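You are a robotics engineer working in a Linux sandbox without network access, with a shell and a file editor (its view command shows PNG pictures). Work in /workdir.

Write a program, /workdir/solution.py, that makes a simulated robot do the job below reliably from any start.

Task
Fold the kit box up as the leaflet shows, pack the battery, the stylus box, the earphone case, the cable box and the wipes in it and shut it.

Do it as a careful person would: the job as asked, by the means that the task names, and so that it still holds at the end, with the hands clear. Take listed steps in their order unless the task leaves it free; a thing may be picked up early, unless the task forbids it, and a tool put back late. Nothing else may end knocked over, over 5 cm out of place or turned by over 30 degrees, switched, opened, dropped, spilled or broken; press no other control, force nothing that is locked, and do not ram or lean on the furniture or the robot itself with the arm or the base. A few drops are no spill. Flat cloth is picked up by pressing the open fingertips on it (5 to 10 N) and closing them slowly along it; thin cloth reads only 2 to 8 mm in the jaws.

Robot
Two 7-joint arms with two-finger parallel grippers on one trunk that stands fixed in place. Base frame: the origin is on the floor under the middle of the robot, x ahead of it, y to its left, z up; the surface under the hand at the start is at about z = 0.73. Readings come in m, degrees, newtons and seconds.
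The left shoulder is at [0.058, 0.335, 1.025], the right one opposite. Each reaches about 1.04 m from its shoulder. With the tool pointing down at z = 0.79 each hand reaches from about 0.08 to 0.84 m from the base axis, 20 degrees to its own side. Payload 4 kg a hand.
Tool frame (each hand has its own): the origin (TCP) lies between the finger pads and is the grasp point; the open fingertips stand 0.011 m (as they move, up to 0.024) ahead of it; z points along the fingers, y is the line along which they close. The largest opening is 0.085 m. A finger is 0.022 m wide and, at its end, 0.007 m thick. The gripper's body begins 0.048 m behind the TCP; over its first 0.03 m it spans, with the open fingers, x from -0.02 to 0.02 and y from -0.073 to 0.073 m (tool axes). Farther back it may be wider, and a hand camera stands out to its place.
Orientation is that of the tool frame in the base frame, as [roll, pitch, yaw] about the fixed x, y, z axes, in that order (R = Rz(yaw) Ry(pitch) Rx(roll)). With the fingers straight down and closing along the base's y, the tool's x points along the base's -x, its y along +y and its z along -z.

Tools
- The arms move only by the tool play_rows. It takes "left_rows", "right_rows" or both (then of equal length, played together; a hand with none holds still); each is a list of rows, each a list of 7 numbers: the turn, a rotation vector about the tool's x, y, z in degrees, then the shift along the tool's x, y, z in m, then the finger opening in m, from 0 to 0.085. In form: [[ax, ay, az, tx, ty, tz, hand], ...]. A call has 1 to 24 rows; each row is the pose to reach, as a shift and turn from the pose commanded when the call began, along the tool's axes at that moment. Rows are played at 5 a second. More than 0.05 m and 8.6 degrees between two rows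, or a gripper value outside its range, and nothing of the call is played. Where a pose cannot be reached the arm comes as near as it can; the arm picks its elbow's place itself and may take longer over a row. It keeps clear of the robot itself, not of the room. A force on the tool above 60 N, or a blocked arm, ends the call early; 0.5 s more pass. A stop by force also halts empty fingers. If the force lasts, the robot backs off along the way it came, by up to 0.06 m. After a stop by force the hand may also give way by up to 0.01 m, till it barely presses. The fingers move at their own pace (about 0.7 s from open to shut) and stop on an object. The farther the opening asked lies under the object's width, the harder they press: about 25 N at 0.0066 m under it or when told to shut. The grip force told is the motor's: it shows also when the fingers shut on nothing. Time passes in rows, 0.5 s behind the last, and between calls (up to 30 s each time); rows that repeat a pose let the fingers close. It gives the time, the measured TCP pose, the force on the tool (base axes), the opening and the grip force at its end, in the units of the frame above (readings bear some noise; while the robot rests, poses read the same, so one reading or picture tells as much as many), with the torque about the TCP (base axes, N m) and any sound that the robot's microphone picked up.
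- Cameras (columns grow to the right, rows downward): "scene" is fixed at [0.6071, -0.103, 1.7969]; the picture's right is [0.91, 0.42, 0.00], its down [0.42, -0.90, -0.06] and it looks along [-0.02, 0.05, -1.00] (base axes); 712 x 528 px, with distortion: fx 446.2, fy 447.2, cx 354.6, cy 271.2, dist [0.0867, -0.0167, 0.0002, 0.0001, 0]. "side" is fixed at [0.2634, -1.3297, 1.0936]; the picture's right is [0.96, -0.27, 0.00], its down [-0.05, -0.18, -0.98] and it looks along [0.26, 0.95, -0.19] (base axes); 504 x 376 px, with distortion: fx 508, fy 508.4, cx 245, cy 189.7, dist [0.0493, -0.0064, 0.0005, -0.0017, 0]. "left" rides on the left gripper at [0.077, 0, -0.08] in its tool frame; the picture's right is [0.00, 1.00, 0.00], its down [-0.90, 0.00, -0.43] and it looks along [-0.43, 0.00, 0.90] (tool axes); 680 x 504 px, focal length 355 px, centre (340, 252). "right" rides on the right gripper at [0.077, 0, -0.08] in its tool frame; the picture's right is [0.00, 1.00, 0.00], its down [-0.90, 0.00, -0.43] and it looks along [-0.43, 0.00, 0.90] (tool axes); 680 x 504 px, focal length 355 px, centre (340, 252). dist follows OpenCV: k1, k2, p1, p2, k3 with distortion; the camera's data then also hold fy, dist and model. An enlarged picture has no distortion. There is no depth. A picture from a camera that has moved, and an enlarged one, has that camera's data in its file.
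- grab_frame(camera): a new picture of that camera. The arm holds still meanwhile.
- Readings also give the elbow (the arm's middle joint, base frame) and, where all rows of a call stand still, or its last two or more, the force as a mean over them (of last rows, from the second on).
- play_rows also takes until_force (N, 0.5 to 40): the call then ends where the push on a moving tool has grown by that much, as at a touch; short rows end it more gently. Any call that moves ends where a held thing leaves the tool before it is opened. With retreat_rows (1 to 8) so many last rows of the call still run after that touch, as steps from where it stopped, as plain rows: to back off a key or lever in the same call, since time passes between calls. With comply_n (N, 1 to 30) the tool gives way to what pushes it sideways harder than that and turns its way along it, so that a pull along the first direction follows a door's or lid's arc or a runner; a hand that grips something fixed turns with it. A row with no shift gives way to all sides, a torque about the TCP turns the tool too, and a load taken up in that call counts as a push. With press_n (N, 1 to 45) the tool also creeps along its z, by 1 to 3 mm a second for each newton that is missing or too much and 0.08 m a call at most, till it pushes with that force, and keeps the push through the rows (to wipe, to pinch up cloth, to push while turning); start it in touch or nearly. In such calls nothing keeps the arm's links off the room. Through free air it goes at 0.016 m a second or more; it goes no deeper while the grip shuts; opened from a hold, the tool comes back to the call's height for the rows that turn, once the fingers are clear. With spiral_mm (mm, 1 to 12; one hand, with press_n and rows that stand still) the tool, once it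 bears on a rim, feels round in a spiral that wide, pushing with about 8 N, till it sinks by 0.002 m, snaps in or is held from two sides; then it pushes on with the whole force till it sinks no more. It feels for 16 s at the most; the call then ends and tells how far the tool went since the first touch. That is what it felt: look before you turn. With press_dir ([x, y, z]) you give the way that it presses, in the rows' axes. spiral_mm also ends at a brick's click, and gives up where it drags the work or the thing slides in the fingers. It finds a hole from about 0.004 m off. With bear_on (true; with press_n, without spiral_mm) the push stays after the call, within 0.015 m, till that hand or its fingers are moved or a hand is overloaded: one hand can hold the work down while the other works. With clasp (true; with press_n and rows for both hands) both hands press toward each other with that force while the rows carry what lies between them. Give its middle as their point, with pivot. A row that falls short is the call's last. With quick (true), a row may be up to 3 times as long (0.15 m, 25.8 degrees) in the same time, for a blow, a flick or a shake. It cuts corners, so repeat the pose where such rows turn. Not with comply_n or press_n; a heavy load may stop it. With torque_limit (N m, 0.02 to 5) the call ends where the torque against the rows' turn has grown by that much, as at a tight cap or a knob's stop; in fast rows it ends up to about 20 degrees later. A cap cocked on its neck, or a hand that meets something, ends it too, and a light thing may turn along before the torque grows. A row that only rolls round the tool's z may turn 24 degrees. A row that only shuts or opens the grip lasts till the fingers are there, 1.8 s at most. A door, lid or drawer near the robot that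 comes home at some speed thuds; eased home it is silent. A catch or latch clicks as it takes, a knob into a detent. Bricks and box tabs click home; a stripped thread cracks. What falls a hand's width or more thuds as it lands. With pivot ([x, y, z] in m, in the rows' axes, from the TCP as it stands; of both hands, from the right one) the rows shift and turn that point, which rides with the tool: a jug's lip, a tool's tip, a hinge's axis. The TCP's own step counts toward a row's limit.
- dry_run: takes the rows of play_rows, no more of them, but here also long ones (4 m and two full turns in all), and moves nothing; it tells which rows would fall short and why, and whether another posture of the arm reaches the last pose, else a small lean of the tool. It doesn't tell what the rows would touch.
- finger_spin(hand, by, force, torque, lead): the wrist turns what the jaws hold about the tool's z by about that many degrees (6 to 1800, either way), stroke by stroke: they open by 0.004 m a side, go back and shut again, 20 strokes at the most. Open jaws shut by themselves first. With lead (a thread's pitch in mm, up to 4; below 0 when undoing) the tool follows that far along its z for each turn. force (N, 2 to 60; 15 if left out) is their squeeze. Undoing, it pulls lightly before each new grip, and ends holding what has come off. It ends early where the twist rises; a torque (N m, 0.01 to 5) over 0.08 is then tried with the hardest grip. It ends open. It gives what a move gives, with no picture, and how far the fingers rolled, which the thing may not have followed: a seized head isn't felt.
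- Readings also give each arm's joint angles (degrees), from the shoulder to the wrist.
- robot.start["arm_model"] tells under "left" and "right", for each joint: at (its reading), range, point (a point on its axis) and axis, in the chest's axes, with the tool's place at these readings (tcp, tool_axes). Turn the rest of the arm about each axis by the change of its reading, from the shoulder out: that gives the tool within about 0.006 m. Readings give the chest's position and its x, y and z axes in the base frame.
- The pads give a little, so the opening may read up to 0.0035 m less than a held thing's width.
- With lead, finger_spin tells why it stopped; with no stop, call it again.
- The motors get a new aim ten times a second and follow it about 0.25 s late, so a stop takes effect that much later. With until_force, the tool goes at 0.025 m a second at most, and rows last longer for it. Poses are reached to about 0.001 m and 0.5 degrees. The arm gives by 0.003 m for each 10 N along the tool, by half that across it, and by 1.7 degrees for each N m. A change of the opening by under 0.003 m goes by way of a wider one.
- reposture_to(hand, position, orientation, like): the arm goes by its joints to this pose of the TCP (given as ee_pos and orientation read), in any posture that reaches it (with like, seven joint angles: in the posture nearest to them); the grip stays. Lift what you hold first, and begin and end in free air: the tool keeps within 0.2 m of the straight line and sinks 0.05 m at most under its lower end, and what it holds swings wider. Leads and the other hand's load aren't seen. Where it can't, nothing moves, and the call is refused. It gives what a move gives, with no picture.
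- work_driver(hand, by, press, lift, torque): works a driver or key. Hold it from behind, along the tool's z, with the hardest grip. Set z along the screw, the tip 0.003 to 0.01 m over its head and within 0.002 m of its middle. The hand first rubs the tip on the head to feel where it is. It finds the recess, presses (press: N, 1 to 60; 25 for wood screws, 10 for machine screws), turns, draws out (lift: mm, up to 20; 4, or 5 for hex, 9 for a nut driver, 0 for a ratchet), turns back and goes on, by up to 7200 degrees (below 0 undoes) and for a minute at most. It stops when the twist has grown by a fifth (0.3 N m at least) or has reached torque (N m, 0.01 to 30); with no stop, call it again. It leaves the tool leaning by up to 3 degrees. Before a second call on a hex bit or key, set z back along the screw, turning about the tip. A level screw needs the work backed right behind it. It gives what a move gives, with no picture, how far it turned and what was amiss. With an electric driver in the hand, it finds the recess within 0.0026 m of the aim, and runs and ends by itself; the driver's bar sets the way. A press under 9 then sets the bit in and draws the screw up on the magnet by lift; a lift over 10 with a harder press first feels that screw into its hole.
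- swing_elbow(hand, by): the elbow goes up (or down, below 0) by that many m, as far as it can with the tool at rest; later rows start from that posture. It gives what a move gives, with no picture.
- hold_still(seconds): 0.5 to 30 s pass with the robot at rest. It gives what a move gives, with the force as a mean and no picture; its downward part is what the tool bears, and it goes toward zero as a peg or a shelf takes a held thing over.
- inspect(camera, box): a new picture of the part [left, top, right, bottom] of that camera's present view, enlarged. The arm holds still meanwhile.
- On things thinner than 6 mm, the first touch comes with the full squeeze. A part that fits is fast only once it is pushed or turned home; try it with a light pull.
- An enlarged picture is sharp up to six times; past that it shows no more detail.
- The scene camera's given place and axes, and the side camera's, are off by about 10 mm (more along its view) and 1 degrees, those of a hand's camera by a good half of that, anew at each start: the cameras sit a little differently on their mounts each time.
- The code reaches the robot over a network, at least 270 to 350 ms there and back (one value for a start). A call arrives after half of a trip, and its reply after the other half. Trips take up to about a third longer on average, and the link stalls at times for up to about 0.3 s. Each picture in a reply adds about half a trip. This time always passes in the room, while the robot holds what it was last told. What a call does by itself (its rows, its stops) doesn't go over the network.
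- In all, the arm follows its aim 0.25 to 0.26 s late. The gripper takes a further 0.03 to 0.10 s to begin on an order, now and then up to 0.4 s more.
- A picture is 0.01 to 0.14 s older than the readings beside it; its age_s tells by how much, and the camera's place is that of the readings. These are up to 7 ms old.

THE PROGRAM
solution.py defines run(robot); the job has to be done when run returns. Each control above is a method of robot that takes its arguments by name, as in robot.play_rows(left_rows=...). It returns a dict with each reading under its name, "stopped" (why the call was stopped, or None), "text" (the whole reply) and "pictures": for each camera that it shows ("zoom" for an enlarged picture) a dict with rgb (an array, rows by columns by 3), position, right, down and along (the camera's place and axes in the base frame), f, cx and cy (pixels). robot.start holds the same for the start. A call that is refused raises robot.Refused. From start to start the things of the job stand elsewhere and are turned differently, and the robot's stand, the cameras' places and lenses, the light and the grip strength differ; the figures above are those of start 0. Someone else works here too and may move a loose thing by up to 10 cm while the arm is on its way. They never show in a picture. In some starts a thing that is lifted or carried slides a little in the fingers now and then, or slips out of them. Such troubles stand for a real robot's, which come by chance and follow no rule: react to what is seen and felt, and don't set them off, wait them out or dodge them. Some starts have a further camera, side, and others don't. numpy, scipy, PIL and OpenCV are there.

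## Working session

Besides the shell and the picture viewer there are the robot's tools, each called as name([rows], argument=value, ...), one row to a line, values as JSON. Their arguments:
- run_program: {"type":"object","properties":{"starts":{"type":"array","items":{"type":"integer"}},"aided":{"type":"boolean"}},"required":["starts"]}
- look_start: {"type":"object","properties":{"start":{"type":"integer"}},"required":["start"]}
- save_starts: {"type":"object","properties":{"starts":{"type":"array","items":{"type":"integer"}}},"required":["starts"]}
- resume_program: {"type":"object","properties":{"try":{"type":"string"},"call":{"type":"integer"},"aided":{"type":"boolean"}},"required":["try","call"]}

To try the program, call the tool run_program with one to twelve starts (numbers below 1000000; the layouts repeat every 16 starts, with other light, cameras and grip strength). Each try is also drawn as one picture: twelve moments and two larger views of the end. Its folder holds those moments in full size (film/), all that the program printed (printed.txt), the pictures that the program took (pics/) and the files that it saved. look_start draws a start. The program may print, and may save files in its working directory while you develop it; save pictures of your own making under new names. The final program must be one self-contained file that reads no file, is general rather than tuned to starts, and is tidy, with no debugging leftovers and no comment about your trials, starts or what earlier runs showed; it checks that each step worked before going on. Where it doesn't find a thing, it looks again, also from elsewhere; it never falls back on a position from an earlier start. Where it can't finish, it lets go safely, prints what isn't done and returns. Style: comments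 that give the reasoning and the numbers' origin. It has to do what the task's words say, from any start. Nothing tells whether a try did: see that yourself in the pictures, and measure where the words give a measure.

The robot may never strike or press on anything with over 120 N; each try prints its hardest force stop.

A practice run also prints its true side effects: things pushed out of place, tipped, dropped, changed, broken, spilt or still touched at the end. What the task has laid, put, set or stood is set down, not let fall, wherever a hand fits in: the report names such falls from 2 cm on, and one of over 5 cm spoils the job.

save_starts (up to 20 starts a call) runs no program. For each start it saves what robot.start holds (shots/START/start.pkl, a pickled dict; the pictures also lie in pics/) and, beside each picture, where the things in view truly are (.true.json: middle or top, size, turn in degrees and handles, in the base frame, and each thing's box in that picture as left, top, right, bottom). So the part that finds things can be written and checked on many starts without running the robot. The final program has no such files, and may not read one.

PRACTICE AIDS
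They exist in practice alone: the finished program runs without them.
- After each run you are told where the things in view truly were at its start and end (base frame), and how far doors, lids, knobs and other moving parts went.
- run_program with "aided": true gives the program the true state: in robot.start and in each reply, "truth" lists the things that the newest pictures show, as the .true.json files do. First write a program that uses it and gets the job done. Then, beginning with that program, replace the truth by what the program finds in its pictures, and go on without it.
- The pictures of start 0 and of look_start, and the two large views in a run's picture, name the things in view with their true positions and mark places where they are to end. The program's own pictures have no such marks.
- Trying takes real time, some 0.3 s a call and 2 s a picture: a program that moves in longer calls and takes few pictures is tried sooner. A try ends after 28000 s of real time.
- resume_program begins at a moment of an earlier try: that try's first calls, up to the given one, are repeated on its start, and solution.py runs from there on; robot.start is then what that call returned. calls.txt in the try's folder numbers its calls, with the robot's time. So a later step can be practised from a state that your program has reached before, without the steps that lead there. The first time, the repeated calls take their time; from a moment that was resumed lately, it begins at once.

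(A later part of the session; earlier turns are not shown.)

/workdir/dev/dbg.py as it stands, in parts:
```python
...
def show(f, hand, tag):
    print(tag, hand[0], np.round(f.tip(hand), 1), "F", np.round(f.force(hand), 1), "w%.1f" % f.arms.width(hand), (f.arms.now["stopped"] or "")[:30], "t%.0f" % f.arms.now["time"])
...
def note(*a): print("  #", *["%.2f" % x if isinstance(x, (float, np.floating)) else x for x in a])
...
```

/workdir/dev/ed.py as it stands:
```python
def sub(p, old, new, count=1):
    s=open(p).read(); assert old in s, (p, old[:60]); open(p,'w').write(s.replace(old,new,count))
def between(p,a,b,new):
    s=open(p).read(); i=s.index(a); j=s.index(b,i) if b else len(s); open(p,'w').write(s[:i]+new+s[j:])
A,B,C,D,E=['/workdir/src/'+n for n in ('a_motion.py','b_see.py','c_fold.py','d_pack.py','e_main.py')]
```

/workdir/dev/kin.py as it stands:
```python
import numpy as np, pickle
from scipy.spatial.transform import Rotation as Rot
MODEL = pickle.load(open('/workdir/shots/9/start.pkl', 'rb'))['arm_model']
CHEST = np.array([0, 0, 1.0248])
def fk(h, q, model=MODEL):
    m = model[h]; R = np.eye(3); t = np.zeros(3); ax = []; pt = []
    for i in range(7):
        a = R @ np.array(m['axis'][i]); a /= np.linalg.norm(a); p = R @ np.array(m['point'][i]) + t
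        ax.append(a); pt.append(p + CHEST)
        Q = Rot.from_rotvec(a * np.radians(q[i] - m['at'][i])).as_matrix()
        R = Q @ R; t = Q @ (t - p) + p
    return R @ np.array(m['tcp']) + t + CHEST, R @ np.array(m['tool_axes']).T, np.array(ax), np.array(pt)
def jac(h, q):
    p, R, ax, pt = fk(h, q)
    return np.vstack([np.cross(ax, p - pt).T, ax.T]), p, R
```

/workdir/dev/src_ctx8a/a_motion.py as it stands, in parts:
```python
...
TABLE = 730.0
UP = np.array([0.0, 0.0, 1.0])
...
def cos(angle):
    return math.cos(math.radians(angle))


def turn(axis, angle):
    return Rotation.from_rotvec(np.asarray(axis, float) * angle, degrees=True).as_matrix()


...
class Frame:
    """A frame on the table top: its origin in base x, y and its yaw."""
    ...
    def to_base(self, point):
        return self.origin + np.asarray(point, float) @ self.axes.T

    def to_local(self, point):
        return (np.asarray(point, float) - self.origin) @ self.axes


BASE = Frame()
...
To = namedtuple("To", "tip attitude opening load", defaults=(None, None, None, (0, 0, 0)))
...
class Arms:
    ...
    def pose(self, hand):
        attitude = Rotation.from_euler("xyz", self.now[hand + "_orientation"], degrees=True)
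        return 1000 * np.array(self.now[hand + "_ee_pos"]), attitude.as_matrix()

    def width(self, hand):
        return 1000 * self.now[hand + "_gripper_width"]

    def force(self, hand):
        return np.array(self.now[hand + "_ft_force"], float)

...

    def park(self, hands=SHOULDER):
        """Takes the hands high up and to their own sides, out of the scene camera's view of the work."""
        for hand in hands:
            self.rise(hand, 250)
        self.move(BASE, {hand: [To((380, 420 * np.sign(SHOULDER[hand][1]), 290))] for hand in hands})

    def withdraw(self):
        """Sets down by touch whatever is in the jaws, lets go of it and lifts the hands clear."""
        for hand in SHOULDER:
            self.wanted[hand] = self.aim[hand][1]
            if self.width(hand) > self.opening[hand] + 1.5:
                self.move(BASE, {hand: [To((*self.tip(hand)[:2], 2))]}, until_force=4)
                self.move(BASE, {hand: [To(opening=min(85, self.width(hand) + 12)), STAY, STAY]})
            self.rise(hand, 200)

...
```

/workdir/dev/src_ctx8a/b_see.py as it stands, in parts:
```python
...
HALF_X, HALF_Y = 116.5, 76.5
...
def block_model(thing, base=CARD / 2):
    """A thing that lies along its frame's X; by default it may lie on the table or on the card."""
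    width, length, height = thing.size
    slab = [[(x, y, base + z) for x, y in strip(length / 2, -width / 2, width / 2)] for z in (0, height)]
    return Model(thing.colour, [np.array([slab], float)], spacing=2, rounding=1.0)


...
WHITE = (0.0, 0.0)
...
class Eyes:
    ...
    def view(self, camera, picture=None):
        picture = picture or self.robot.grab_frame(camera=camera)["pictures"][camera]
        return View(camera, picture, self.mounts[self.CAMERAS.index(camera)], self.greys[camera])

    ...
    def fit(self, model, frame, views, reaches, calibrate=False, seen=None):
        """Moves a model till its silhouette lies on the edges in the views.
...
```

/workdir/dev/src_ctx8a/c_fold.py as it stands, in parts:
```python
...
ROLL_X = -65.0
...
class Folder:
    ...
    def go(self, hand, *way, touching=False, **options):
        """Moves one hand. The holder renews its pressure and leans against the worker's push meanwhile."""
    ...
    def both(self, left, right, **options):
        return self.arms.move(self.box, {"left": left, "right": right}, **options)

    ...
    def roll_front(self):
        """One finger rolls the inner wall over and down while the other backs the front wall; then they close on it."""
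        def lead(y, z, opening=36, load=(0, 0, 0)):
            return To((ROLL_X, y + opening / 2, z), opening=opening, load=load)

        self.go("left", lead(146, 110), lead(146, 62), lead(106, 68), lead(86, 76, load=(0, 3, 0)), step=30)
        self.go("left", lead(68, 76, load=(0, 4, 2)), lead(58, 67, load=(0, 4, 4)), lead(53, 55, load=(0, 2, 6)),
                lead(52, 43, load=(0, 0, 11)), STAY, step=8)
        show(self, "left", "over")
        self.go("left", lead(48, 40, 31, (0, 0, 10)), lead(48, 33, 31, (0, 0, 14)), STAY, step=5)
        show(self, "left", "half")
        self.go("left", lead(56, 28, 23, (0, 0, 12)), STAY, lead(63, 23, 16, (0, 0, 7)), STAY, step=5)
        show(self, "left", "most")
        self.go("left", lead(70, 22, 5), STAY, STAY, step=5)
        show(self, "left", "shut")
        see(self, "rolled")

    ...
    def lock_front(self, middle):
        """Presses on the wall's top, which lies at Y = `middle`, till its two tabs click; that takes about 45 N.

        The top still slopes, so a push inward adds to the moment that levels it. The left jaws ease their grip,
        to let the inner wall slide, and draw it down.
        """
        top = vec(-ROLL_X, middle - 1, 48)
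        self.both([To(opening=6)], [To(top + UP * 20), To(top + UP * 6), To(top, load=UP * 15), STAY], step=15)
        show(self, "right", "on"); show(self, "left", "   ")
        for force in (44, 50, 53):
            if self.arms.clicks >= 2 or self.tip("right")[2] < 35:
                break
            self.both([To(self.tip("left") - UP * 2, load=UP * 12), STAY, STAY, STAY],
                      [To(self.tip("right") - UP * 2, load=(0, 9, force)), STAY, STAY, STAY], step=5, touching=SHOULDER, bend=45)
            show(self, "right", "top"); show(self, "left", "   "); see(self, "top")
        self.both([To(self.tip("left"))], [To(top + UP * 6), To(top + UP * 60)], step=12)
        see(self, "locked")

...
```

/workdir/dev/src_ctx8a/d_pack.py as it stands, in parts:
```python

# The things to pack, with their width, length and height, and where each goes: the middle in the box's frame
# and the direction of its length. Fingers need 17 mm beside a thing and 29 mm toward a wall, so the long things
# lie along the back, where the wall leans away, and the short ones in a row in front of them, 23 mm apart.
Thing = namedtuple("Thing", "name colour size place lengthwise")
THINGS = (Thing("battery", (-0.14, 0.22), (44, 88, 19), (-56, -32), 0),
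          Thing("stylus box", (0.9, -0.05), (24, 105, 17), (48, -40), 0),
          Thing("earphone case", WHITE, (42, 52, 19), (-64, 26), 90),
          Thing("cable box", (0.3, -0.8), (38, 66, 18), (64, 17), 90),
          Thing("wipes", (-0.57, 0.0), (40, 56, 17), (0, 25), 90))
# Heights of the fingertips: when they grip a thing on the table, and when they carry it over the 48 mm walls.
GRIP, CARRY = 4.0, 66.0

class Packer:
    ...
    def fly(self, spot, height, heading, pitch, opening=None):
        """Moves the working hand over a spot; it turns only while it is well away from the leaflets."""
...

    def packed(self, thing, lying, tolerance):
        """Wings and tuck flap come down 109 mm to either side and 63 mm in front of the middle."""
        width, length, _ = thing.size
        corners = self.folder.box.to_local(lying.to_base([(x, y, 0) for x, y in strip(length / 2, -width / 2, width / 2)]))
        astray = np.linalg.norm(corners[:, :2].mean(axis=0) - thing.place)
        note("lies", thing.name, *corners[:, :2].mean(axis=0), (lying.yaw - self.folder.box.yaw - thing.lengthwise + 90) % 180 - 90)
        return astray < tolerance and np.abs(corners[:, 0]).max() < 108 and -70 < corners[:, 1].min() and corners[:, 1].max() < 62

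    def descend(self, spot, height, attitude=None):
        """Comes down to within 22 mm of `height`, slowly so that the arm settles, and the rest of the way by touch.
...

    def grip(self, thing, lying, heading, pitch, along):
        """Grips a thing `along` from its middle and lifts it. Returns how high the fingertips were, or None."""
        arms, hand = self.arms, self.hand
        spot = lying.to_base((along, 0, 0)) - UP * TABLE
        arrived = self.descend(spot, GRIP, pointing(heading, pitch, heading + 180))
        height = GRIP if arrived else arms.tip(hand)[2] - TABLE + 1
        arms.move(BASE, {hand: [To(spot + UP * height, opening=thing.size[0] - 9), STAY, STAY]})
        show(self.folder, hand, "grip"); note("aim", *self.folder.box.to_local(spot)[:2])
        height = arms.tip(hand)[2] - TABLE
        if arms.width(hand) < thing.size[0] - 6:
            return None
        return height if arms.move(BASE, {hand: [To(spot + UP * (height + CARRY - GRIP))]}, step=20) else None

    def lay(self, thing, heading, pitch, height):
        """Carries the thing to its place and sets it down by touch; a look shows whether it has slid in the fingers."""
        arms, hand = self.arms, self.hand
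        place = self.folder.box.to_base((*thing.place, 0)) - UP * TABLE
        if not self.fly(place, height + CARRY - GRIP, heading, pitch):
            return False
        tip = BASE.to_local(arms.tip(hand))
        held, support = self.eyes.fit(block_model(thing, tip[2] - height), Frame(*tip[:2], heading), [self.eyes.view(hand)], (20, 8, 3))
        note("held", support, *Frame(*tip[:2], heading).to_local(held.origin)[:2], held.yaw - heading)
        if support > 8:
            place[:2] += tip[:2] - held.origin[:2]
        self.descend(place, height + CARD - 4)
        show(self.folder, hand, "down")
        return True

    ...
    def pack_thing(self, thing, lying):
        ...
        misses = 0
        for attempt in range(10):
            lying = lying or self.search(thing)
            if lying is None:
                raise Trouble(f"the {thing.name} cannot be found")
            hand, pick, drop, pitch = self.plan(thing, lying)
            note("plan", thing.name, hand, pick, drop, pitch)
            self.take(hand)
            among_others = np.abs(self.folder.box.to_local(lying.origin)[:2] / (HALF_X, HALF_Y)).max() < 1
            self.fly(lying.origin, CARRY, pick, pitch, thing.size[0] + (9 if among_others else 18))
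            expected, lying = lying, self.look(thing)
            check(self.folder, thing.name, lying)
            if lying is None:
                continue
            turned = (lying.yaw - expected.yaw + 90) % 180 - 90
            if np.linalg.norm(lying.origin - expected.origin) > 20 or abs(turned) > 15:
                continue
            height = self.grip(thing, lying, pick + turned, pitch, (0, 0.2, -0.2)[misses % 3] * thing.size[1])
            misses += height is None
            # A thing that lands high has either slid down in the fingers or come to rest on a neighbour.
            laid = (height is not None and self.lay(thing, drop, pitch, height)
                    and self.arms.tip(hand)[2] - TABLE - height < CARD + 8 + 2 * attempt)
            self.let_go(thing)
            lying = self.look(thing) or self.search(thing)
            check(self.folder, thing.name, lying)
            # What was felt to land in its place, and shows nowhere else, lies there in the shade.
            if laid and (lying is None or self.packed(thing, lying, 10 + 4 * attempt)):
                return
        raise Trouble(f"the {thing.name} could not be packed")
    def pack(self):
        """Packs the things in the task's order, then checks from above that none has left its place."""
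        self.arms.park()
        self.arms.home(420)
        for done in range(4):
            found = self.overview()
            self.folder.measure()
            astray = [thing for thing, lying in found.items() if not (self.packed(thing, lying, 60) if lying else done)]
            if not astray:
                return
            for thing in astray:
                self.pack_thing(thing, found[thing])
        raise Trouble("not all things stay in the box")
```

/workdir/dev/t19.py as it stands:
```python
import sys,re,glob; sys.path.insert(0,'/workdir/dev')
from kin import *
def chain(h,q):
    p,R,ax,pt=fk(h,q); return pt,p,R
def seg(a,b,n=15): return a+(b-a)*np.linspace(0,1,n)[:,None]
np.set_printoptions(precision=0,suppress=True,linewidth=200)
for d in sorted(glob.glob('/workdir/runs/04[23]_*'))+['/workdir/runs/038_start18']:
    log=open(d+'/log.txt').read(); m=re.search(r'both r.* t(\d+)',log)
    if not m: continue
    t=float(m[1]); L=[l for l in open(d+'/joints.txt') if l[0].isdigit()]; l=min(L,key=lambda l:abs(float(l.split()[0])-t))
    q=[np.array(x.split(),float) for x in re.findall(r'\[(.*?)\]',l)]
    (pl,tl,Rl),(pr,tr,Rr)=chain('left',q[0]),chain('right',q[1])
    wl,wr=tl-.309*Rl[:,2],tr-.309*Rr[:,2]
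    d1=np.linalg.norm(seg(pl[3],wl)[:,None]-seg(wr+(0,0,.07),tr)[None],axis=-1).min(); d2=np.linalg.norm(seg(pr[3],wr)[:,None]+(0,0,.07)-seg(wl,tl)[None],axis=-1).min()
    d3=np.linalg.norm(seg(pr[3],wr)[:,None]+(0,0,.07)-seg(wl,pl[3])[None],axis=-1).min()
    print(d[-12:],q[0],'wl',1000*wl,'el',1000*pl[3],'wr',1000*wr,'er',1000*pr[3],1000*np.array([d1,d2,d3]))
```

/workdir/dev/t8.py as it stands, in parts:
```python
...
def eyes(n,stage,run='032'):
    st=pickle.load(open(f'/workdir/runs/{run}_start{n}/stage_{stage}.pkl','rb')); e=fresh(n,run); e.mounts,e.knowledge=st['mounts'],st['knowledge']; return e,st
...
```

View /workdir/tmp.png

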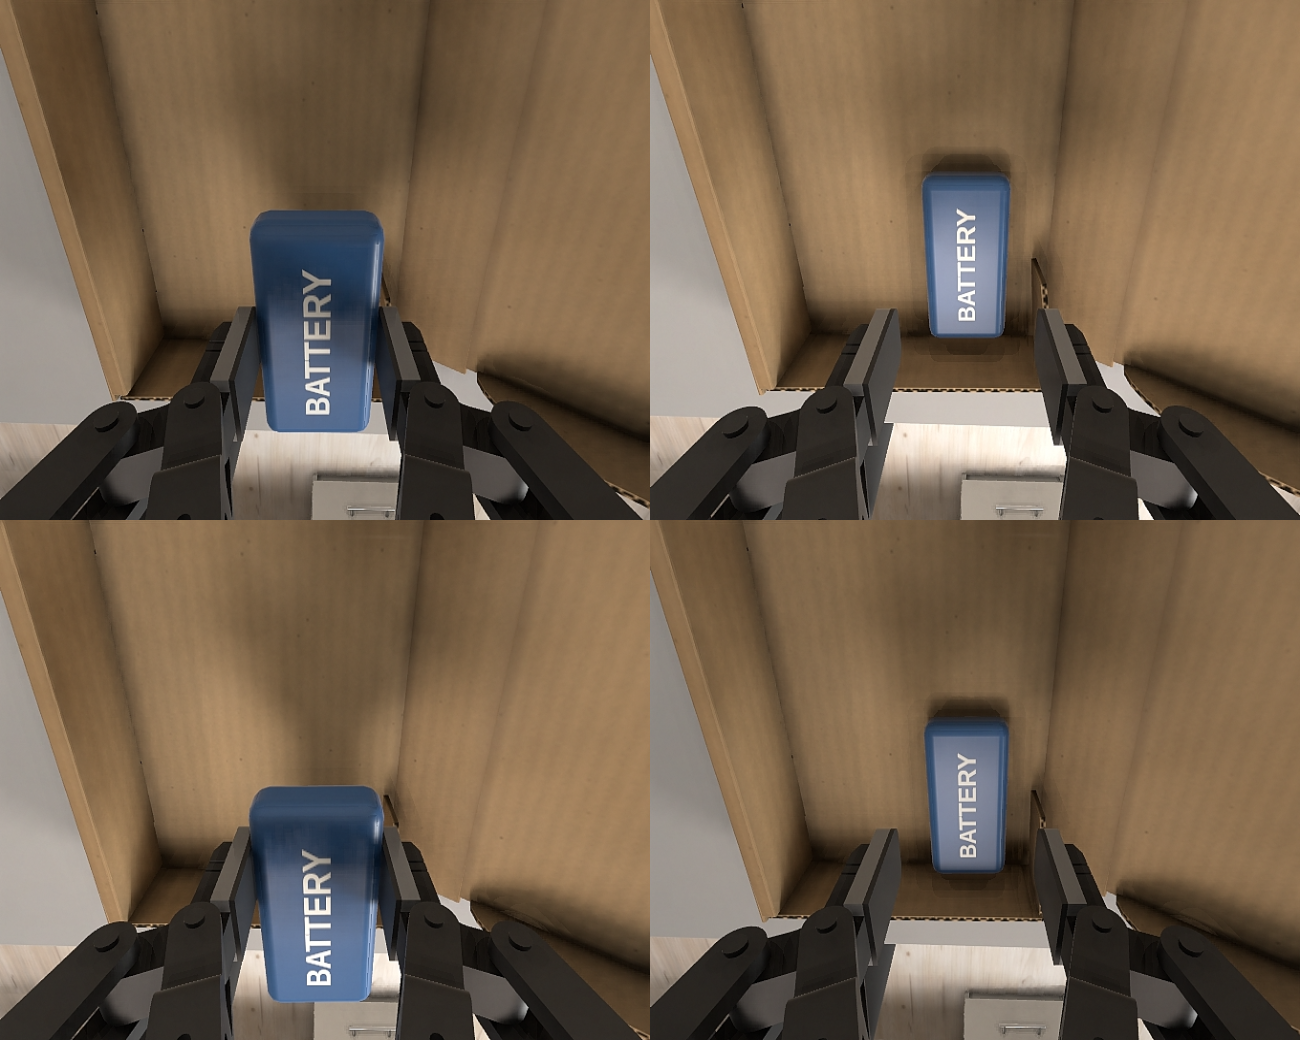

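```bash
cd /workdir && cat > /tmp/p1.py <<'EOF'
import sys; sys.path.insert(0,'/workdir/dev')
from ed import *
between(D,'# The things to pack','# Heights of the fingertips','''# The things to pack, with their width, length and height, and where each goes: the middle in the box's frame
# and the direction of its length. Fingers need 17 mm beside a thing and 29 mm toward a wall, so the long things
# lie along the back, where the wall leans away, and the short ones in a row in front of them, 23 mm apart.
# The back ears reach in to X = 64, so the long things are held off their middles by `hold` along X.
Thing = namedtuple("Thing", "name colour size place lengthwise hold")
THINGS = (Thing("battery", (-0.14, 0.22), (44, 88, 19), (-56, -32), 0, 13),
          Thing("stylus box", (0.9, -0.05), (24, 105, 17), (48, -40), 0, -11),
          Thing("earphone case", WHITE, (42, 52, 19), (-64, 26), 90, 0),
          Thing("cable box", (0.3, -0.8), (38, 66, 18), (64, 17), 90, 0),
          Thing("wipes", (-0.57, 0.0), (40, 56, 17), (0, 25), 90, 0))
''')
sub(D,'''    def packed(self, thing, lying, tolerance):''','''    def in_box(self, lying):
        return (np.abs(self.folder.box.to_local(lying.origin)[:2]) < (HALF_X, HALF_Y)).all()

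    def packed(self, thing, lying, tolerance):''')
sub(D,'''    def grip(self, thing, lying, heading, pitch, along):
        """Grips a thing `along` from its middle and lifts it. Returns how high the fingertips were, or None."""
        arms, hand = self.arms, self.hand
        spot = lying.to_base((along, 0, 0)) - UP * TABLE''','''    def grip(self, thing, lying, heading, pitch, ahead):
        """Grips a thing `ahead` of its middle and lifts it. Returns how high the fingertips were, or None."""
        arms, hand = self.arms, self.hand
        spot = lying.origin - UP * TABLE + turn(UP, heading)[:, 0] * ahead''')
between(D,'    def lay(self','        self.descend(place, height','''    def lay(self, thing, heading, pitch, height, ahead):
        """Carries the thing to its place and sets it down by touch; a look shows whether it has slid in the fingers."""
        arms, hand, offset = self.arms, self.hand, turn(UP, heading)[:, 0] * ahead
        place = self.folder.box.to_base((*thing.place, 0)) - UP * TABLE + offset
        if not self.fly(place, height + CARRY - GRIP, heading, pitch):
            return False
        tip = BASE.to_local(arms.tip(hand))
        gripped = Frame(*(tip - offset)[:2], heading)
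        held, support = self.eyes.fit(block_model(thing, tip[2] - height), gripped, [self.eyes.view(hand)], (28, 10, 3))
        note("held", support, *gripped.to_local(held.origin)[:2], held.yaw - heading)
        if support > 8:
            place += gripped.origin - held.origin
''')
sub(D,'''            among_others = np.abs(self.folder.box.to_local(lying.origin)[:2] / (HALF_X, HALF_Y)).max() < 1
            self.fly(lying.origin, CARRY, pick, pitch, thing.size[0] + (9 if among_others else 18))''','''            self.fly(lying.origin, CARRY, pick, pitch, thing.size[0] + (9 if self.in_box(lying) else 18))''')
sub(D,'''            height = self.grip(thing, lying, pick + turned, pitch, (0, 0.2, -0.2)[misses % 3] * thing.size[1])''',
'''            # Where the fingers found no room, they try farther along the thing.
            ahead = (thing.hold * cos(drop - self.folder.box.yaw), thing.size[1] / 4, -thing.size[1] / 4)[misses % 3]
            height = self.grip(thing, lying, pick + turned, pitch, ahead)''')
sub(D,'self.lay(thing, drop, pitch, height)','self.lay(thing, drop, pitch, height, ahead)')
sub(D,'''if not (self.packed(thing, lying, 60) if lying else done)]''','''if not (self.in_box(lying) if lying else done)]''')
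sub(D,'then checks from above that none has left its place','then checks from above that none lies outside the box')
sub(A,'self.width(hand) + 12','self.width(hand) + 20')
EOF
python3 /tmp/p1.py; for d in runs/043_* runs/042_*; do echo $d $(sed -n '/^both r/,/== square/p' $d/log.txt | grep -E "^on r|^top r|SOUND|STOP" | sed -E 's/ +/ /g; s/w0.0 //; s/stopped in row.*tool/LEFT/' | cut -c1-60 | tr '\n' '|'); done
```

```text
runs/043_start208 on r [63.9 74.7 48.8] F [-0.2 -0.5 19.3] w0.3 t213|SOUND click, click|top r [63.8 73.4 44.9] F [ 3.1 4.7 42.5] w0.3 t215|
runs/043_start209 on r [63.9 74.6 49. ] F [-1.4 -2.3 21.5] w0.3 t215|SOUND click, click|top r [63.3 72.8 45.3] F [ 0.2 6.6 43. ] w0.3 t218|
runs/043_start210
runs/043_start211 on r [64.6 71.4 47.8] F [-1.1 -0.4 25.4] t214|SOUND click, click|top r [64.8 69.7 43.7] F [ 2. 7.6 48.5] t216|
runs/043_start214 on r [64.9 75.1 48.8] F [-2.3 -2.1 19.1] t215|SOUND click, click|top r [65.1 73.3 44.8] F [ 1.8 8.5 43.3] t217|
runs/043_start217 on r [64.2 71.2 47.7] F [-2.6 -1.9 18.7] t223|SOUND click, click|top r [64.2 69.3 43.6] F [ 3.5 7.3 41. ] t225|
runs/043_start218 on r [63.1 73.7 48.2] F [-1.4 -1.6 18.4] t221|SOUND click, click|top r [62.9 71.9 44. ] F [ 2.2 5.9 43.5] t224|
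runs/043_start219 on r [66.3 71.5 48.3] F [ 0. 0. 18.4] t215|SOUND click, click|top r [66.4 69.5 43.9] F [ 0.8 4.6 45. ] t218|
runs/043_start220 on r [65.1 73.5 49.1] F [-0.1 -1.3 19.1] t222|SOUND click, click|top r [64.3 72.1 45.4] F [ 4.3 8.6 40. ] t225|
runs/043_start221 on r [63.9 72.9 49.4] F [-0.2 -0.6 18.9] w0.1 t225|SOUND click, click|top r [63.2 71.8 45.9] F [ 2.4 5.8 39.6] w0.1 t227|
runs/043_start222 on r [62.9 73.6 48. ] F [-1.4 -0.4 17.8] w0.2 t215|SOUND click, click|top r [62.8 71.8 44.4] F [ 3.2 5.8 41.7] w0.2 t217|
runs/043_start223 on r [63.1 71.1 48.2] F [-0.9 -0.4 21. ] t216|SOUND click, click|top r [62.8 69.5 44.1] F [ 3.6 6.4 42. ] t219|
runs/042_start109 on r [65.7 69. 48.1] F [-0.7 0.3 18.8] t221|SOUND click, click|top r [65.1 67.6 43.7] F [ 0.6 4.7 42.6] t223|
runs/042_start122 on r [64.5 71.3 48.1] F [-0. -3. 18.6] t225|SOUND click, click|top r [64.5 69. 43.8] F [ 0.9 5.5 44. ] t228|
runs/042_start124 on r [64.3 57.1 42.6] F [1.1 0.7 8.9] t221|top r [63.5 57.1 39.7] F [ 3.6 7. 40.6] t224|top r [63.6 57. 39.3] F [ 0.9 7.7 53.1] t226|top r [63.6 56.9 39.1] F [-2.8 7.6 56.3] t228|on r [62. 74.5 47.3] F [-1. -0.5 14.6] t254|SOUND click, click|top r [62.2 73.6 44.8] F [ 3.3 6.2 43.4] t257|
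runs/042_start138 on r [61.2 73.3 48.5] F [-2.6 -0. 20. ] t223|SOUND click, click|top r [61.5 71.8 44.9] F [ 2.1 3.6 44.2] t226|
runs/042_start19 on r [66.1 72.1 48. ] F [ 1. -1.3 27.1] w0.1 t220|SOUND click, click|top r [65.9 69.8 44.2] F [-0.2 8.9 49. ] w0.1 t222|
runs/042_start20 on r [61.4 73.3 48.7] F [-2.4 -1.6 20.7] t228|SOUND click, click|top r [61.4 71.1 44.4] F [-0.8 5.4 47.9] t230|
runs/042_start21 on r [65.1 71. 47.7] F [-1.8 -3. 21.2] t231|SOUND click, click|top r [65. 69. 43.9] F [ 2.7 5.9 42.3] t233|
runs/042_start22 on r [63. 73.8 47.1] F [-0.3 -1.8 16.7] t224|SOUND click, click|top r [63.2 72.8 44.4] F [-0.6 8.5 44.4] t226|
runs/042_start23 on r [64.7 71.4 47.7] F [-1.8 -3.2 21.7] t222|SOUND click, click|top r [64.8 68.9 43.5] F [ 1.7 6.2 46.1] t225|
runs/042_start24 on r [64.6 73.6 48.5] F [-1.3 -2.4 18.4] t219|SOUND click, click|top r [64.6 71.7 45. ] F [ 1.3 7. 40.3] t221|
runs/042_start27 on r [65.5 71.7 48.5] F [-1.4 -2.2 19.5] w0.1 t215|SOUND click, click|top r [65.4 69.9 44.3] F [ 1.9 6. 47. ] w0.1 t217|
runs/042_start28 on r [64.3 71.9 48.6] F [-0.7 0.2 16.6] w0.2 t226|SOUND click, click|top r [64. 70.3 44.2] F [ 2.9 5.4 40.2] w0.2 t229|
```

```bash
cd /workdir && python3 dev/t19.py | cut -c1-230; grep -h "== raise the back" -A12 runs/042_start*/log.txt | grep -E "lifted|let go|back|rest" | sed -E 's/ [A-Z]+=-?0\b//g; s/(LS|RS|LFE|RFE|LBE|RBE|FW|WT|IW)=[0-9]+ ?//g' | cut -c1-120 | head -90
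```

```text
042_start109 [ 23.  76. -71.  65.  69.  79. 100.] wl [ 470. -129. 1080.] el [ 438.  180. 1132.] wr [ 606. -138. 1072.] er [ 405. -287. 1262.] [137. 143. 143.]
042_start122 [ 16.  68. -67.  91.  67.  68.  68.] wl [ 392.  -59. 1077.] el [ 435.  232. 1188.] wr [ 518.  -33. 1071.] er [ 376. -221. 1280.] [121. 141. 129.]
042_start124 [ 31.  74. -62.  51.  59.  79. 101.] wl [ 486. -171. 1095.] el [ 410.  130. 1146.] wr [ 618. -176. 1065.] er [ 411. -317. 1256.] [133. 125. 125.]
042_start138 [ 17.  69. -68.  91.  68.  69.  67.] wl [ 384.  -66. 1074.] el [ 436.  225. 1181.] wr [ 510.  -36. 1073.] er [ 372. -223. 1286.] [119. 145. 128.]
/042_start19 [ 34.  69. -66.  86.  66.  70.  53.] wl [ 280. -156. 1075.] el [ 389.  119. 1181.] wr [ 410. -117. 1072.] er [ 323. -251. 1344.] [107. 151. 112.]
/042_start20 [ 17.  69. -71.  98.  70.  69.  70.] wl [ 343.  -56. 1076.] el [ 436.  225. 1181.] wr [ 477.  -49. 1070.] er [ 347. -208. 1308.] [125. 149. 132.]
/042_start21 [ 24.  70. -67.  84.  66.  71.  57.] wl [ 369. -115. 1076.] el [ 423.  178. 1174.] wr [ 496.  -64. 1077.] er [ 362. -238. 1303.] [116. 151. 124.]
/042_start22 [  1.  70. -73. 103.  73.  70.  86.] wl [ 410.   39. 1071.] el [ 453.  333. 1174.] wr [ 539.   28. 1072.] er [ 382. -179. 1250.] [130. 146. 144.]
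/042_start23 [ 14.  70. -73.  99.  72.  71.  77.] wl [ 355.  -41. 1078.] el [ 444.  244. 1174.] wr [ 483.  -48. 1071.] er [ 345. -203. 1307.] [124. 143. 134.]
/042_start24 [  2.  72. -75.  98.  73.  73.  95.] wl [ 429.   25. 1076.] el [ 458.  326. 1161.] wr [ 556.    3. 1079.] er [ 384. -192. 1256.] [130. 147. 147.]
/042_start27 [  9.  67. -72. 108.  72.  67.  68.] wl [ 342.    5. 1077.] el [ 442.  279. 1195.] wr [ 476.   12. 1065.] er [ 352. -175. 1285.] [125. 146. 129.]
/042_start28 [ 32.  76. -62.  48.  61.  80. 103.] wl [ 493. -177. 1081.] el [ 410.  122. 1132.] wr [ 623. -167. 1073.] er [ 411. -311. 1256.] [130. 133. 133.]
043_start208 [ 25.  72. -64.  71.  63.  73.  73.] wl [ 434. -132. 1073.] el [ 425.  170. 1160.] wr [ 551.  -90. 1066.] er [ 399. -277. 1269.] [118. 133. 126.]
043_start209 [ 29.  76. -66.  57.  65.  79. 113.] wl [ 469. -165. 1075.] el [ 420.  141. 1132.] wr [ 588. -190. 1074.] er [ 390. -313. 1285.] [123. 139. 139.]
043_start210 [ 29.  63. -62.  97.  63.  62.  42.] wl [ 281. -101. 1077.] el [ 390.  157. 1221.] wr [ 395.  -43. 1071.] er [ 313. -196. 1334.] [ 84. 143.  84.]
043_start211 [ 33.  69. -67.  87.  66.  70.  52.] wl [ 282. -150. 1077.] el [ 393.  125. 1181.] wr [ 405. -117. 1069.] er [ 321. -246. 1344.] [102. 141. 107.]
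043_start214 [  1.  69. -72. 103.  72.  69.  87.] wl [ 411.   40. 1073.] el [ 451.  333. 1181.] wr [ 532.   37. 1068.] er [ 377. -168. 1250.] [121. 136. 134.]
043_start217 [  9.  72. -71.  87.  70.  73.  94.] wl [ 453.  -25. 1074.] el [ 455.  277. 1161.] wr [ 581.  -38. 1074.] er [ 400. -226. 1250.] [130. 145. 145.]
043_start218 [ 16.  69. -68.  92.  68.  69.  68.] wl [ 386.  -59. 1072.] el [ 438.  231. 1181.] wr [ 515.  -29. 1073.] er [ 376. -221. 1280.] [123. 148. 132.]
043_start219 [  8.  68. -73. 107.  72.  68.  69.] wl [ 351.    7. 1077.] el [ 445.  286. 1188.] wr [ 480.   14. 1069.] er [ 352. -175. 1285.] [121. 142. 127.]
043_start220 [ 31.  76. -62.  48.  60.  79. 103.] wl [ 502. -170. 1081.] el [ 413.  128. 1132.] wr [ 625. -164. 1067.] er [ 426. -343. 1232.] [124. 125. 125.]
043_start221 [ 23.  76. -69.  64.  68.  79. 101.] wl [ 478. -126. 1073.] el [ 438.  180. 1132.] wr [ 608. -133. 1077.] er [ 405. -287. 1262.] [130. 145. 145.]
043_start222 [ 17.  75. -67.  62.  66.  78. 106.] wl [ 536.  -76. 1078.] el [ 450.  220. 1139.] wr [ 662.  -77. 1065.] er [ 444. -269. 1186.] [125. 122. 122.]
043_start223 [ 14.  66. -66.  94.  66.  67.  66.] wl [ 391.  -41. 1081.] el [ 433.  246. 1201.] wr [ 515.    0. 1074.] er [ 380. -207. 1268.] [117. 139. 122.]
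/038_start18 [ 80.  46.  25. 100. 152. -41. -65.] wl [ 270. -102. 1073.] el [ 119.   31. 1315.] wr [ 387.  -42. 1070.] er [ 312. -197. 1334.] [132. 148. 146.]
== raise the back wall t333
lifted r [ 110.1 -154.6  106.6] F [-1.4 -1.8 -0.8] w2.6  t351
    lifted BW=40 LW=99 LID=9 err [ 1. -1.] 0.1
    let go BW=10 TF=60 err [ 1. -1.] 0.1
back r [ -0.5 -72.4 168. ] F [ 0.4 -1.1 -0.3] w0.1  t361
    back BW=88 LID=10 TF=60 err [ 1. -1.] 0.1
    rest BW=36 TF=60 err [1. 2.] 0.1
== raise the back wall t339
lifted r [ 109.4 -152.7  107.7] F [-3.5 -0.4 -3.9] w2.8  t357
    lifted BW=44 LW=99 LID=5 err [-1. -0.] -0.0
    let go BW=12 TF=61 err [-1.  0.] -0.0
back r [  0.2 -73.2 168.7] F [-0.9  0.   0.5] w0.1  t370
    back BW=87 LID=10 TF=61 err [-1.  0.] -0.0
    rest BW=36 TF=61 err [-1.  1.] -0.0
== raise the back wall t374
lifted r [ 108.9 -149.7  108.9] F [-1.6  1.4 -5.5] w2.6  t392
    lifted BW=44 LW=100 LID=5 err [1. 1.] -0.1
    let go BW=11 TF=62 err [1. 1.] -0.1
back r [ -1.3 -68.5 170.3] F [-0.4 -0.1  0.8] w0.0  t404
    back BW=88 LID=10 TF=62 err [0. 2.] -0.1
    rest BW=36 TF=62 err [1. 2.] -0.1
== raise the back wall t339
lifted r [ 108.  -149.3  108.9] F [ 0.2  0.1 -5.5] w2.8  t357
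    lifted BW=46 LW=100 LID=3 err [-1. -0.] -0.1
    let go BW=12 TF=64 err [-1. -0.] -0.1
back r [ -3.1 -69.5 170.4] F [-0.6 -0.8  0.3] w0.0  t369
    back BW=89 LID=10 TF=64 err [-1. -0.] -0.1
    rest BW=37 TF=64 err [-3. -0.] -0.1
== raise the back wall t375
lifted r [ 108.9 -153.8  106.6] F [ 0.2 -2.2 -0.6] w2.8  t392
    lifted BW=42 LW=100 LID=8 err [-1.  2.] 0.4
    let go BW=10 TF=61 err [-1.  2.] 0.4
back r [  1.3 -70.3 167.2] F [ 0.5 -1.2  0.9] w0.0  t404
    back BW=88 LID=10 TF=61 err [-0.  2.] 0.4
    rest BW=37 TF=61 err [-1.  2.] -0.3
== raise the back wall t344
lifted r [ 108.7 -151.1  108.6] F [ 0.5 -1.9 -1.2] w3.0  t361
    lifted BW=45 LW=100 LID=5 err [ 0. -2.] 0.1
    let go BW=11 TF=64 err [ 1. -2.] 0.1
back r [ -0.8 -69.3 167.8] F [-0.2 -0.8  1. ] w0.0  t373
    back BW=89 LID=10 TF=64 err [ 1. -1.] 0.1
    rest BW=37 TF=64 err [ 0. -0.] 0.1
== raise the back wall t352
lifted r [ 109.1 -151.7  109.8] F [-0.6 -2.2 -0.8] w3.0  t370
    lifted BW=40 LW=99 LID=9 err [-1.  4.] 0.2
    let go BW=10 TF=64 err [-1.  4.] 0.2
back r [  1.  -72.  168.6] F [-0.4 -0.8  0.6] w0.2  t383
    back BW=86 LID=10 TF=64 err [-1.  4.] 0.2
    rest BW=37 TF=64 RW=96 err [-1.  4.] 0.2
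== raise the back wall t337
lifted r [ 109.1 -152.5  106.6] F [ 0.5 -0.9 -2.1] w2.8  t355
    lifted BW=44 LW=100 LID=6 err [0. 1.] -0.1
    let go BW=11 TF=64 err [0. 1.] -0.1
back r [  0.6 -70.4 168.4] F [ 0.3 -0.2  0. ] w0.0  t367
    back BW=88 LID=10 TF=64 err [0. 1.] -0.1
    rest BW=36 TF=64 err [-2.  2.] -0.1
== raise the back wall t336
lifted r [ 108.5 -153.1  108.1] F [-1.8 -2.2 -0.2] w2.8  t354
    lifted BW=42 LW=99 LID=8 err [-2.  2.] 0.2
    let go BW=10 TF=62 err [-2.  2.] 0.2
back r [  0.1 -71.8 167.4] F [ 0.4 -1.4  1.1] w0.0  t366
    back BW=87 LID=10 TF=62 err [-2.  2.] -0.1
    rest BW=36 TF=62 err [-4.  3.] -0.1
== raise the back wall t330
lifted r [ 109.  -151.1  109.2] F [-2.6 -0.4 -3.6] w3.0  t347
    lifted BW=44 LW=99 LID=4 err [ 0. -4.] 0.3
    let go BW=11 TF=63 err [ 1. -3.] 0.3
back r [ -0.3 -70.7 169. ] F [ 0.9 -0.9  0.4] w0.0  t359
    back BW=89 LID=10 TF=63 err [ 1. -3.] 0.3
    rest BW=37 TF=63 err [-2.  0.] 0.3
== raise the back wall t324
lifted r [ 109.  -152.   106.6] F [-1.8 -2.  -2.5] w3.2  t341
    lifted BW=44 LW=99 LID=6 err [-1. -1.] 0.6
    let go BW=11 TF=63 err [-1. -1.] 0.6
back r [  0.6 -69.8 167.9] F [-0.7 -1.3 -0.2] w0.1  t352
    back BW=89 LID=10 TF=63 err [-1. -1.] 0.6
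    rest BW=37 TF=63 err [-3.  1.] 0.6
== raise the back wall t340
lifted r [ 108.7 -151.8  110.5] F [-1.8  0.4 -2.3] w2.9  t359
    lifted BW=43 LW=99 LID=6 err [-0.  1.] -0.1
    let go BW=11 TF=58 err [-0.  1.] -0.1
back r [  0.1 -71.6 168.5] F [ 0.7 -0.   0.2] w0.0  t372
    back BW=88 LID=10 TF=58 err [-0.  1.] -0.1
    rest BW=38 TF=58 err [-0.  3.] -0.1
```

```bash
cd /workdir && cat > /tmp/p2.py <<'EOF'
import sys; sys.path.insert(0,'/workdir/dev')
from ed import *
sub(C,'''        self.go("left", lead(146, 110), lead(146, 62), lead(106, 68), lead(86, 76, load=(0, 3, 0)), step=30)
''','''        self.go("left", lead(146, 110), step=30)
        # An elbow that has drifted far outward would put the forearm where the right wrist is to come.
        x, y, _ = self.box.to_local(1000 * np.array(self.arms.now["left_elbow"]))
        note("elbow", x - ROLL_X, y - HALF_Y, self.arms.now["left_elbow"], self.arms.now["left_joint angles"])
        if x - ROLL_X > 0.45 * (y - HALF_Y):
            self.arms.raise_elbow("left", 70)
        note("elbow", self.arms.now["left_elbow"], self.arms.now["left_joint angles"], self.arms.now["text"][:300], self.arms.aim["left"][0] - self.arms.pose("left")[0]); show(self, "right", "holder")
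        self.go("left", lead(146, 62), lead(106, 68), lead(86, 76, load=(0, 3, 0)), step=30)
''')
sub(A,'''    def park(self''','''    def raise_elbow(self, hand, height):
        self.now = self.robot.swing_elbow(hand=hand, by=height / 1000)

    def park(self''')
between(C,'        for force in (44, 50, 53):','            self.both([To(self.tip("left") - UP * 2','''        for force in (44, 48, 51):
            if self.tip("right")[2] < 35 or self.arms.clicks >= 2 and self.force("right")[2] > 46:
                break
''')
sub(C,'till its two tabs click; that takes about 45 N.','till its two tabs click and it is level: 40 to 46 N.')
EOF
python3 /tmp/p2.py; python3 dev/res.py runs/043_start210 roll 2
```

```text
runs/043_start210/stage_roll_and_lock_the_front_wall.pkl time 186.8 call ['83', '186.8', 's', 'play_rows']
```

resume_program(try="043_start210", call=83, aided=true)

```text
start 210: the program ran to its end; ended at 243 s after 28 calls; force stops 0; side effects: none; picture: runs/050_start210/film.png
truly, at the start (base frame, m): kit box middle [0.407, -0.14, 0.731], turned -155.0 degrees; battery middle [0.31, 0.117, 0.739], turned -88.0 degrees; kit box inside top [0.408, -0.142, 0.733], turned -155.0 degrees; stylus box middle [0.223, 0.148, 0.738], turned -166.0 degrees; earphone case middle [0.438, 0.104, 0.739], turned -79.0 degrees; cable box middle [0.442, 0.207, 0.739], turned 49.0 degrees; wipes middle [0.531, 0.131, 0.738], turned -159.0 degrees; castor body middle [0.424, 0.367, 0.757], turned -90.0 degrees; kit box left back ear middle [0.575, -0.171, 0.731], turned to 0.0 degrees (shut 90.0, open 0.0); kit box back wall middle [0.449, -0.23, 0.731], turned to 0.0 degrees (shut 90.0, open 0.0); body rest middle [0.43, 0.368,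 0.745], turned -90.0 degrees; kit box left side middle [0.533, -0.082, 0.731], turned to 0.0 degrees (shut 90.0, open 0.0); kit box left lid wing middle [0.607, -0.264, 0.731], turned to 0.0 degrees (shut 90.0, open 0.0); kit box lid middle [0.488, -0.316, 0.731], turned to 0.0 degrees (shut 90.0, open 0.0); leaflet middle [0.712, 0.032, 0.863], turned -89.0 degrees; kit box front wall middle [0.365, -0.05, 0.731], turned to -0.0 degrees (shut 90.0, open 0.0)
truly, at the end (base frame, m): kit box middle [0.404, -0.127, 0.731], turned -180.0 degrees; battery middle [0.31, 0.117, 0.739], turned -88.0 degrees; kit box inside top [0.404, -0.129, 0.733], turned -180.0 degrees; stylus box middle [0.223, 0.148, 0.738], turned -166.0 degrees; earphone case middle [0.438, 0.104, 0.739], turned -79.0 degrees; cable box middle [0.442, 0.207, 0.739], turned 49.0 degrees; wipes middle [0.531, 0.131, 0.738], turned -159.0 degrees; kit box wall top middle [0.404, -0.054, 0.776], turned to 91.9 degrees (shut 90.0, open 0.0); kit box inner wall middle [0.404, -0.058, 0.754], turned to 87.2 degrees (shut 90.0, open 0.0); kit box front wall middle [0.404, -0.05, 0.754], turned to 89.4 degrees (shut 90.0, open 0.0); kit box left front ear middle [0.492, -0.053, 0.754], turned to 89.6 degrees (shut 90.0, open 0.0); kit box right front ear middle [0.316, -0.054, 0.754], turned to 89.6 degrees (shut 90.0, open 0.0); kit box left lid wing middle [0.535, -0.322, 0.732], turned to 0.1 degrees (shut 90.0, open 0.0); kit box lid flap middle [0.407, -0.41, 0.732], turned to 0.1 degrees (shut 90.0, open 0.0); kit box lid middle [0.406, -0.32, 0.732], turned to -0.1 degrees (shut 90.0, open 0.0); kit box left side middle [0.521, -0.126, 0.754], turned to 89.7 degrees (shut 90.0, open 0.0)
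truly, parts that move: kit box left back ear turns from 90 (shut) to 0 (open) degrees: 0 at the start, -27.7 to 172 on the way, 93.2 at the end; kit box back wall turns from 90 (shut) to 0 (open) degrees: 0 at the start, 0 to 1.8 on the way, 0.3 at the end; kit box left side turns from 90 (shut) to 0 (open) degrees: 0 at the start, 0 to 147 on the way, 89.7 at the end; kit box left lid wing turns from 90 (shut) to 0 (open) degrees: 0 at the start, 0 to 0.1 on the way, 0.1 at the end; kit box lid turns from 90 (shut) to 0 (open) degrees: 0 at the start, -0.3 to 0.1 on the way, -0.1 at the end; kit box front wall turns from 90 (shut) to 0 (open) degrees: -0 at the start, -0.1 to 92.8 on the way, 89.4 at the end; kit box right lid wing turns from 90 (shut) to 0 (open) degrees: 0 at the start, 0 to 0 on the way, 0 at the end; kit box lid flap turns from 90 (shut) to 0 (open) degrees: 0 at the start, 0 to 0.1 on the way, 0.1 at the end
```

```bash
cd /workdir && dev/last | sed -E 's/(LS|RS|LFE|RFE|LBE|RBE)=[0-9]+ ?//g'; grep -n "elbow" runs/050_start210/log.txt | cut -c1-700; head -8 runs/050_start210/joints.txt; grep -c raise_elbow src/*.py
```

```text
== runs/050_start210
== roll and lock the front wall t187
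  # elbow 220.58 268.88 [0.3557, 0.2366, 1.3092] [19.3, 49.0, -73.3, 110.5, 53.5, 64.2, 39.3]
  # elbow [0.2729, 0.2208, 1.3679] [28.6, 35.6, -50.6, 110.6, 35.5, 50.6, 56.6] time: 190.7
left_ee_pos: [0.2366, -0.0225, 0.8647]
left_orientation: [-179.8, -0.1, -154.3]
left_ft_force: [0.6, -0.2, 0.2]
left_wrist_torque: [-0.01, 0.01, 0.01]
left_gripper_width: 0.0359
left_finger_force: 0.1
left_joint angles: [28.6, 35.6, -50.6, 110.6, 35.5, 50.6, 56.6]
left_elbow: [0.2729, 0. [-2.73053939  0.89518584 -1.57213957]
holder r [  0.8 -48.    2. ] F [ 0.8 -2.4 36.5] w0.1  t191
over l [-62.   68.1  41.5] F [ 1.2 -0.6  6.8] w36.4  t196
half l [-61.8  63.5  35.7] F [ 2.   4.9 21.8] w35.0  t198
most l [-61.7  67.4  33.6] F [ 2.3  3.1 26.2] w25.4  t199
shut l [-61.9  69.3  32.4] F [ 1.   2.6 18.1] w22.4  t201
    rolled FW=90 IW=123 WT=17 err [-1.  3.] -0.1
flat r [65.7 71.8  6.2] F [ 0.6 -2.3  0.2] w13.8  t214
    l [-67.6  71.6  27.2] F [-0.3  5.6  9.2] w11.1  t214
    flat FW=91 IW=124 WT=52 err [-5. -1.] 0.7
both r [66.9 72.5  7.7] F [ 1.  -2.7  0.3] w9.2  t218
    l [-63.2  71.9  15.1] F [-1.2  2.6  2. ] w9.2  t218
    both FW=91 IW=121 WT=58 err [-4. -1.] 0.4
on r [66.1 70.4 48.1] F [-0.6 -0.5 23.4] w0.2  t226
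    l [-62.7  71.1  13.5] F [-2.8  1.3  0.1] w9.2  t226
SOUND click, click
top r [66.1 68.8 44.1] F [ 1.4  5.6 49.7] w0.2  t228
    l [-62.6  70.4  10.7] F [ 2.8 -3.7  6. ] w10.0  t228
    top FW=90 IW=87 WT=94 err [-4. -2.] 0.7
    locked FW=90 IW=87 WT=94 err [-2. -5.] 0.7
== square up the box t232
The box is folded, packed and shut.
2:  # elbow 220.58 268.88 [0.3557, 0.2366, 1.3092] [19.3, 49.0, -73.3, 110.5, 53.5, 64.2, 39.3]
3:  # elbow [0.2729, 0.2208, 1.3679] [28.6, 35.6, -50.6, 110.6, 35.5, 50.6, 56.6] time: 190.7
11:left_elbow: [0.2729, 0. [-2.73053939  0.89518584 -1.57213957]
188.8 [ 19.  49. -73. 110.  54.  64.  39.] [-36.  62. -58. 117.  40.  36.  74.]
192.6 [ 35.  44. -46. 101.  39.  52.  57.] [-37.  63. -59. 117.  41.  37.  73.]
195.7 [ 38.  50. -42.  97.  42.  50.  56.] [-37.  63. -59. 117.  41.  37.  73.]
197.6 [ 39.  51. -42.  95.  42.  51.  56.] [-37.  63. -59. 117.  41.  37.  73.]
199.3 [ 39.  51. -42.  96.  43.  50.  56.] [-37.  63. -59. 117.  41.  37.  73.]
201.3 [ 38.  51. -42.  97.  43.  50.  56.] [-37.  63. -59. 117.  41.  37.  73.]
204.4 [ 38.  51. -42.  96.  42.  50.  56.] [-36.  62. -60. 116.  40.  39.  73.]
206.0 [ 38.  51. -42.  96.  42.  50.  56.] [-41.  56. -68. 114.  32.  48.  75.]
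src/a_motion.py:1
src/b_see.py:0
src/c_fold.py:1
src/d_pack.py:0
src/e_main.py:0
```

```bash
cd /workdir && for n in 044 045 046 047 048 049; do echo "== $n"; sed -E 's/ [A-Z]+=-?0\b//g; s/(LS|RS|LFE|RFE|LBE|RBE|FW|WT|IW|LW|RW)=[0-9]+ ?//g; s/err.*//' runs/${n}_start211/log.txt | tr -s ' ' | cut -c1-70 | head -36 | tr '\n' '|'; echo; done; sed -n '/== raise the back/,/== pack/p' runs/043_start211/log.txt;  sed -n '/== raise the back/,/== pack/p' runs/043_start210/log.txt
```

```text
== 044
== raise the back wall t370| # measure 249.21 0.00 0.35 -5.09 0.10| measured |pin l [-40.2 1.1 1.4] F [ 2.2 -1.5 18.7] w0.1 t383|pinch r [ 108.1 -212.6 15.7] F [-1.5 0.7 0. ] w2.9 t385|lifted r [ 108.9 -153.3 109. ] F [ 0.9 -2.5 -1.5] w3.3 t388| lifted BW=42 LID=8 | let go BW=11 TF=62 |back r [ 0.9 -72.1 167.4] F [-0.6 -1.1 -0.5] w0.1 t400| back BW=87 LID=10 TF=62 | rest BW=36 TF=62 |The box is folded, packed and shut.|
== 045

== 046

== 047
start r [ 0.2 -294.3 19.3] F [ 0.1 0.7 -0.5] w0.0 t394|a20 r [ -0.7 -261.3 44.7] F [-0.8 -0.5 -0.6] w0.0 t396| torque [0.0, 0.0, -0.03]| BW=17 LID=1 TF=62 |a26 r [ -1.5 -253.2 62.8] F [-1.5 0.5 -0.1] w0.0 t399| torque [-0.02, -0.02, 0.0]| BW=22 LID=3 TF=62 |a32 r [ -1.6 -243.8 79.6] F [-0.6 -0.8 -0.3] w0.0 t401| torque [-0.02, 0.02, 0.01]| BW=27 LID=5 TF=62 |a38 r [ -1.3 -232.5 96.2] F [-0. -0.7 -0.4] w0.0 t403| torque [-0.01, 0.01, -0.01]| BW=31 LID=7 TF=62 |a44 r [ -2.4 -219.4 110.4] F [ 0.3 -0.5 -0.3] w0.0 t405| torque [0.0, 0.02, -0.02]| BW=36 LID=9 TF=62 |a50 r [ -1.8 -205.7 124.3] F [-0.2 -0.8 -0.9] w0.0 t408| torque [-0.03, 0.0, -0.01]| BW=41 LID=10 TF=62 |a56 r [ -0.4 -190.4 136.4] F [ 0.5 -1.3 -0.9] w0.0 t410| torque [-0.05, 0.0, -0.02]| BW=46 LID=11 TF=62 |a62 r [ -0.6 -174.3 146.6] F [ 0.3 0.2 -0.9] w0.0 t412| torque [-0.02, -0.03, 0.0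]| BW=52 LID=10 TF=62 |a70 r [ -0.2 -149.9 157.1] F [-1. -1.2 -0.5] w0.0 t414| torque [-0.01, 0.02, -0.01]| BW=61 LID=10 TF=62 |a80 r [ -0.8 -118.3 165.3] F [ 0.3 -1.2 0.1] w0.0 t416| torque [-0.01, 0.02, -0.02]| BW=72 LID=10 TF=62 |a94 r [ -1.7 -71.4 167.6] F [-0.1 -0.6 0.5] w0.0 t418| torque [0.0, 0.0, 0.01]| BW=88 LID=9 TF=62 |
== 048
 BW=87 LID=10 TF=62 | BW=37 TF=62 |
== 049
zero [ 0.28498691 -0.31429677 -0.4 ]|30 [-0.52 -0.38 0.2 ] normal 0.01| BW=26 LID=4 TF=62 |42 [-0.55 -0.97 -0.4 ] normal 0.95| BW=35 LID=8 TF=62 |50 [-0.37 -1.48 -0.7 ] normal 1.59| BW=41 LID=10 TF=62 |56 [ 0.34 -1.32 0. ] normal 1.09| BW=48 LID=10 TF=62 |64 [ 0.16 -0.91 -0.2 ] normal 0.90| BW=56 LID=10 TF=62 |76 [ 0.48 -0.32 -0.8 ] normal 0.51| BW=69 LID=9 TF=62 |88 [0.11 0.19 1.7 ] normal -0.25| BW=82 LID=9 TF=62 |95 [-0.09 0.1 -0.3 ] normal -0.13| BW=90 LID=8 TF=62 |98 [-0.41 -0.28 0.4 ] normal 0.33| BW=91 LID=12 TF=62 |101 [ 0.14 -1.31 0.5 ] normal 1.38| BW=91 LID=16 TF=62 |104 [ 0.16 -0.91 0.6 ] normal 1.03| BW=91 LID=20 TF=62 |107 [-0.32 -0.38 0.1 ] normal 0.40| BW=91 LID=24 TF=62 |110 [ 0.85 -7.25 3.5 ] normal 8.01| BW=91 LID=27 TF=56 |114 [ 3.42 -5.87 1.8 ] normal 6.10| BW=91 LID=31 TF=29 |120 [ 2.1 -10.31 4.6 ] normal 11.23| BW=91 LID=38 TF=-6 |
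== raise the back wall t370
  # measure 248.17 0.00 0.35 -5.37 0.10
pin l [-40.    1.    1.5] F [ 2.  -2.1 18.6] w0.0  t383
pinch r [ 107.8 -211.4   15.8] F [-2.  -0.   0.4] w2.5  t386
lifted r [ 108.2 -152.4  108.6] F [-1.5 -1.  -3. ] w2.5  t388
back r [  0.5 -72.6 167.7] F [ 0.3 -0.   1. ] w0.0  t399
== pack the things t407
```

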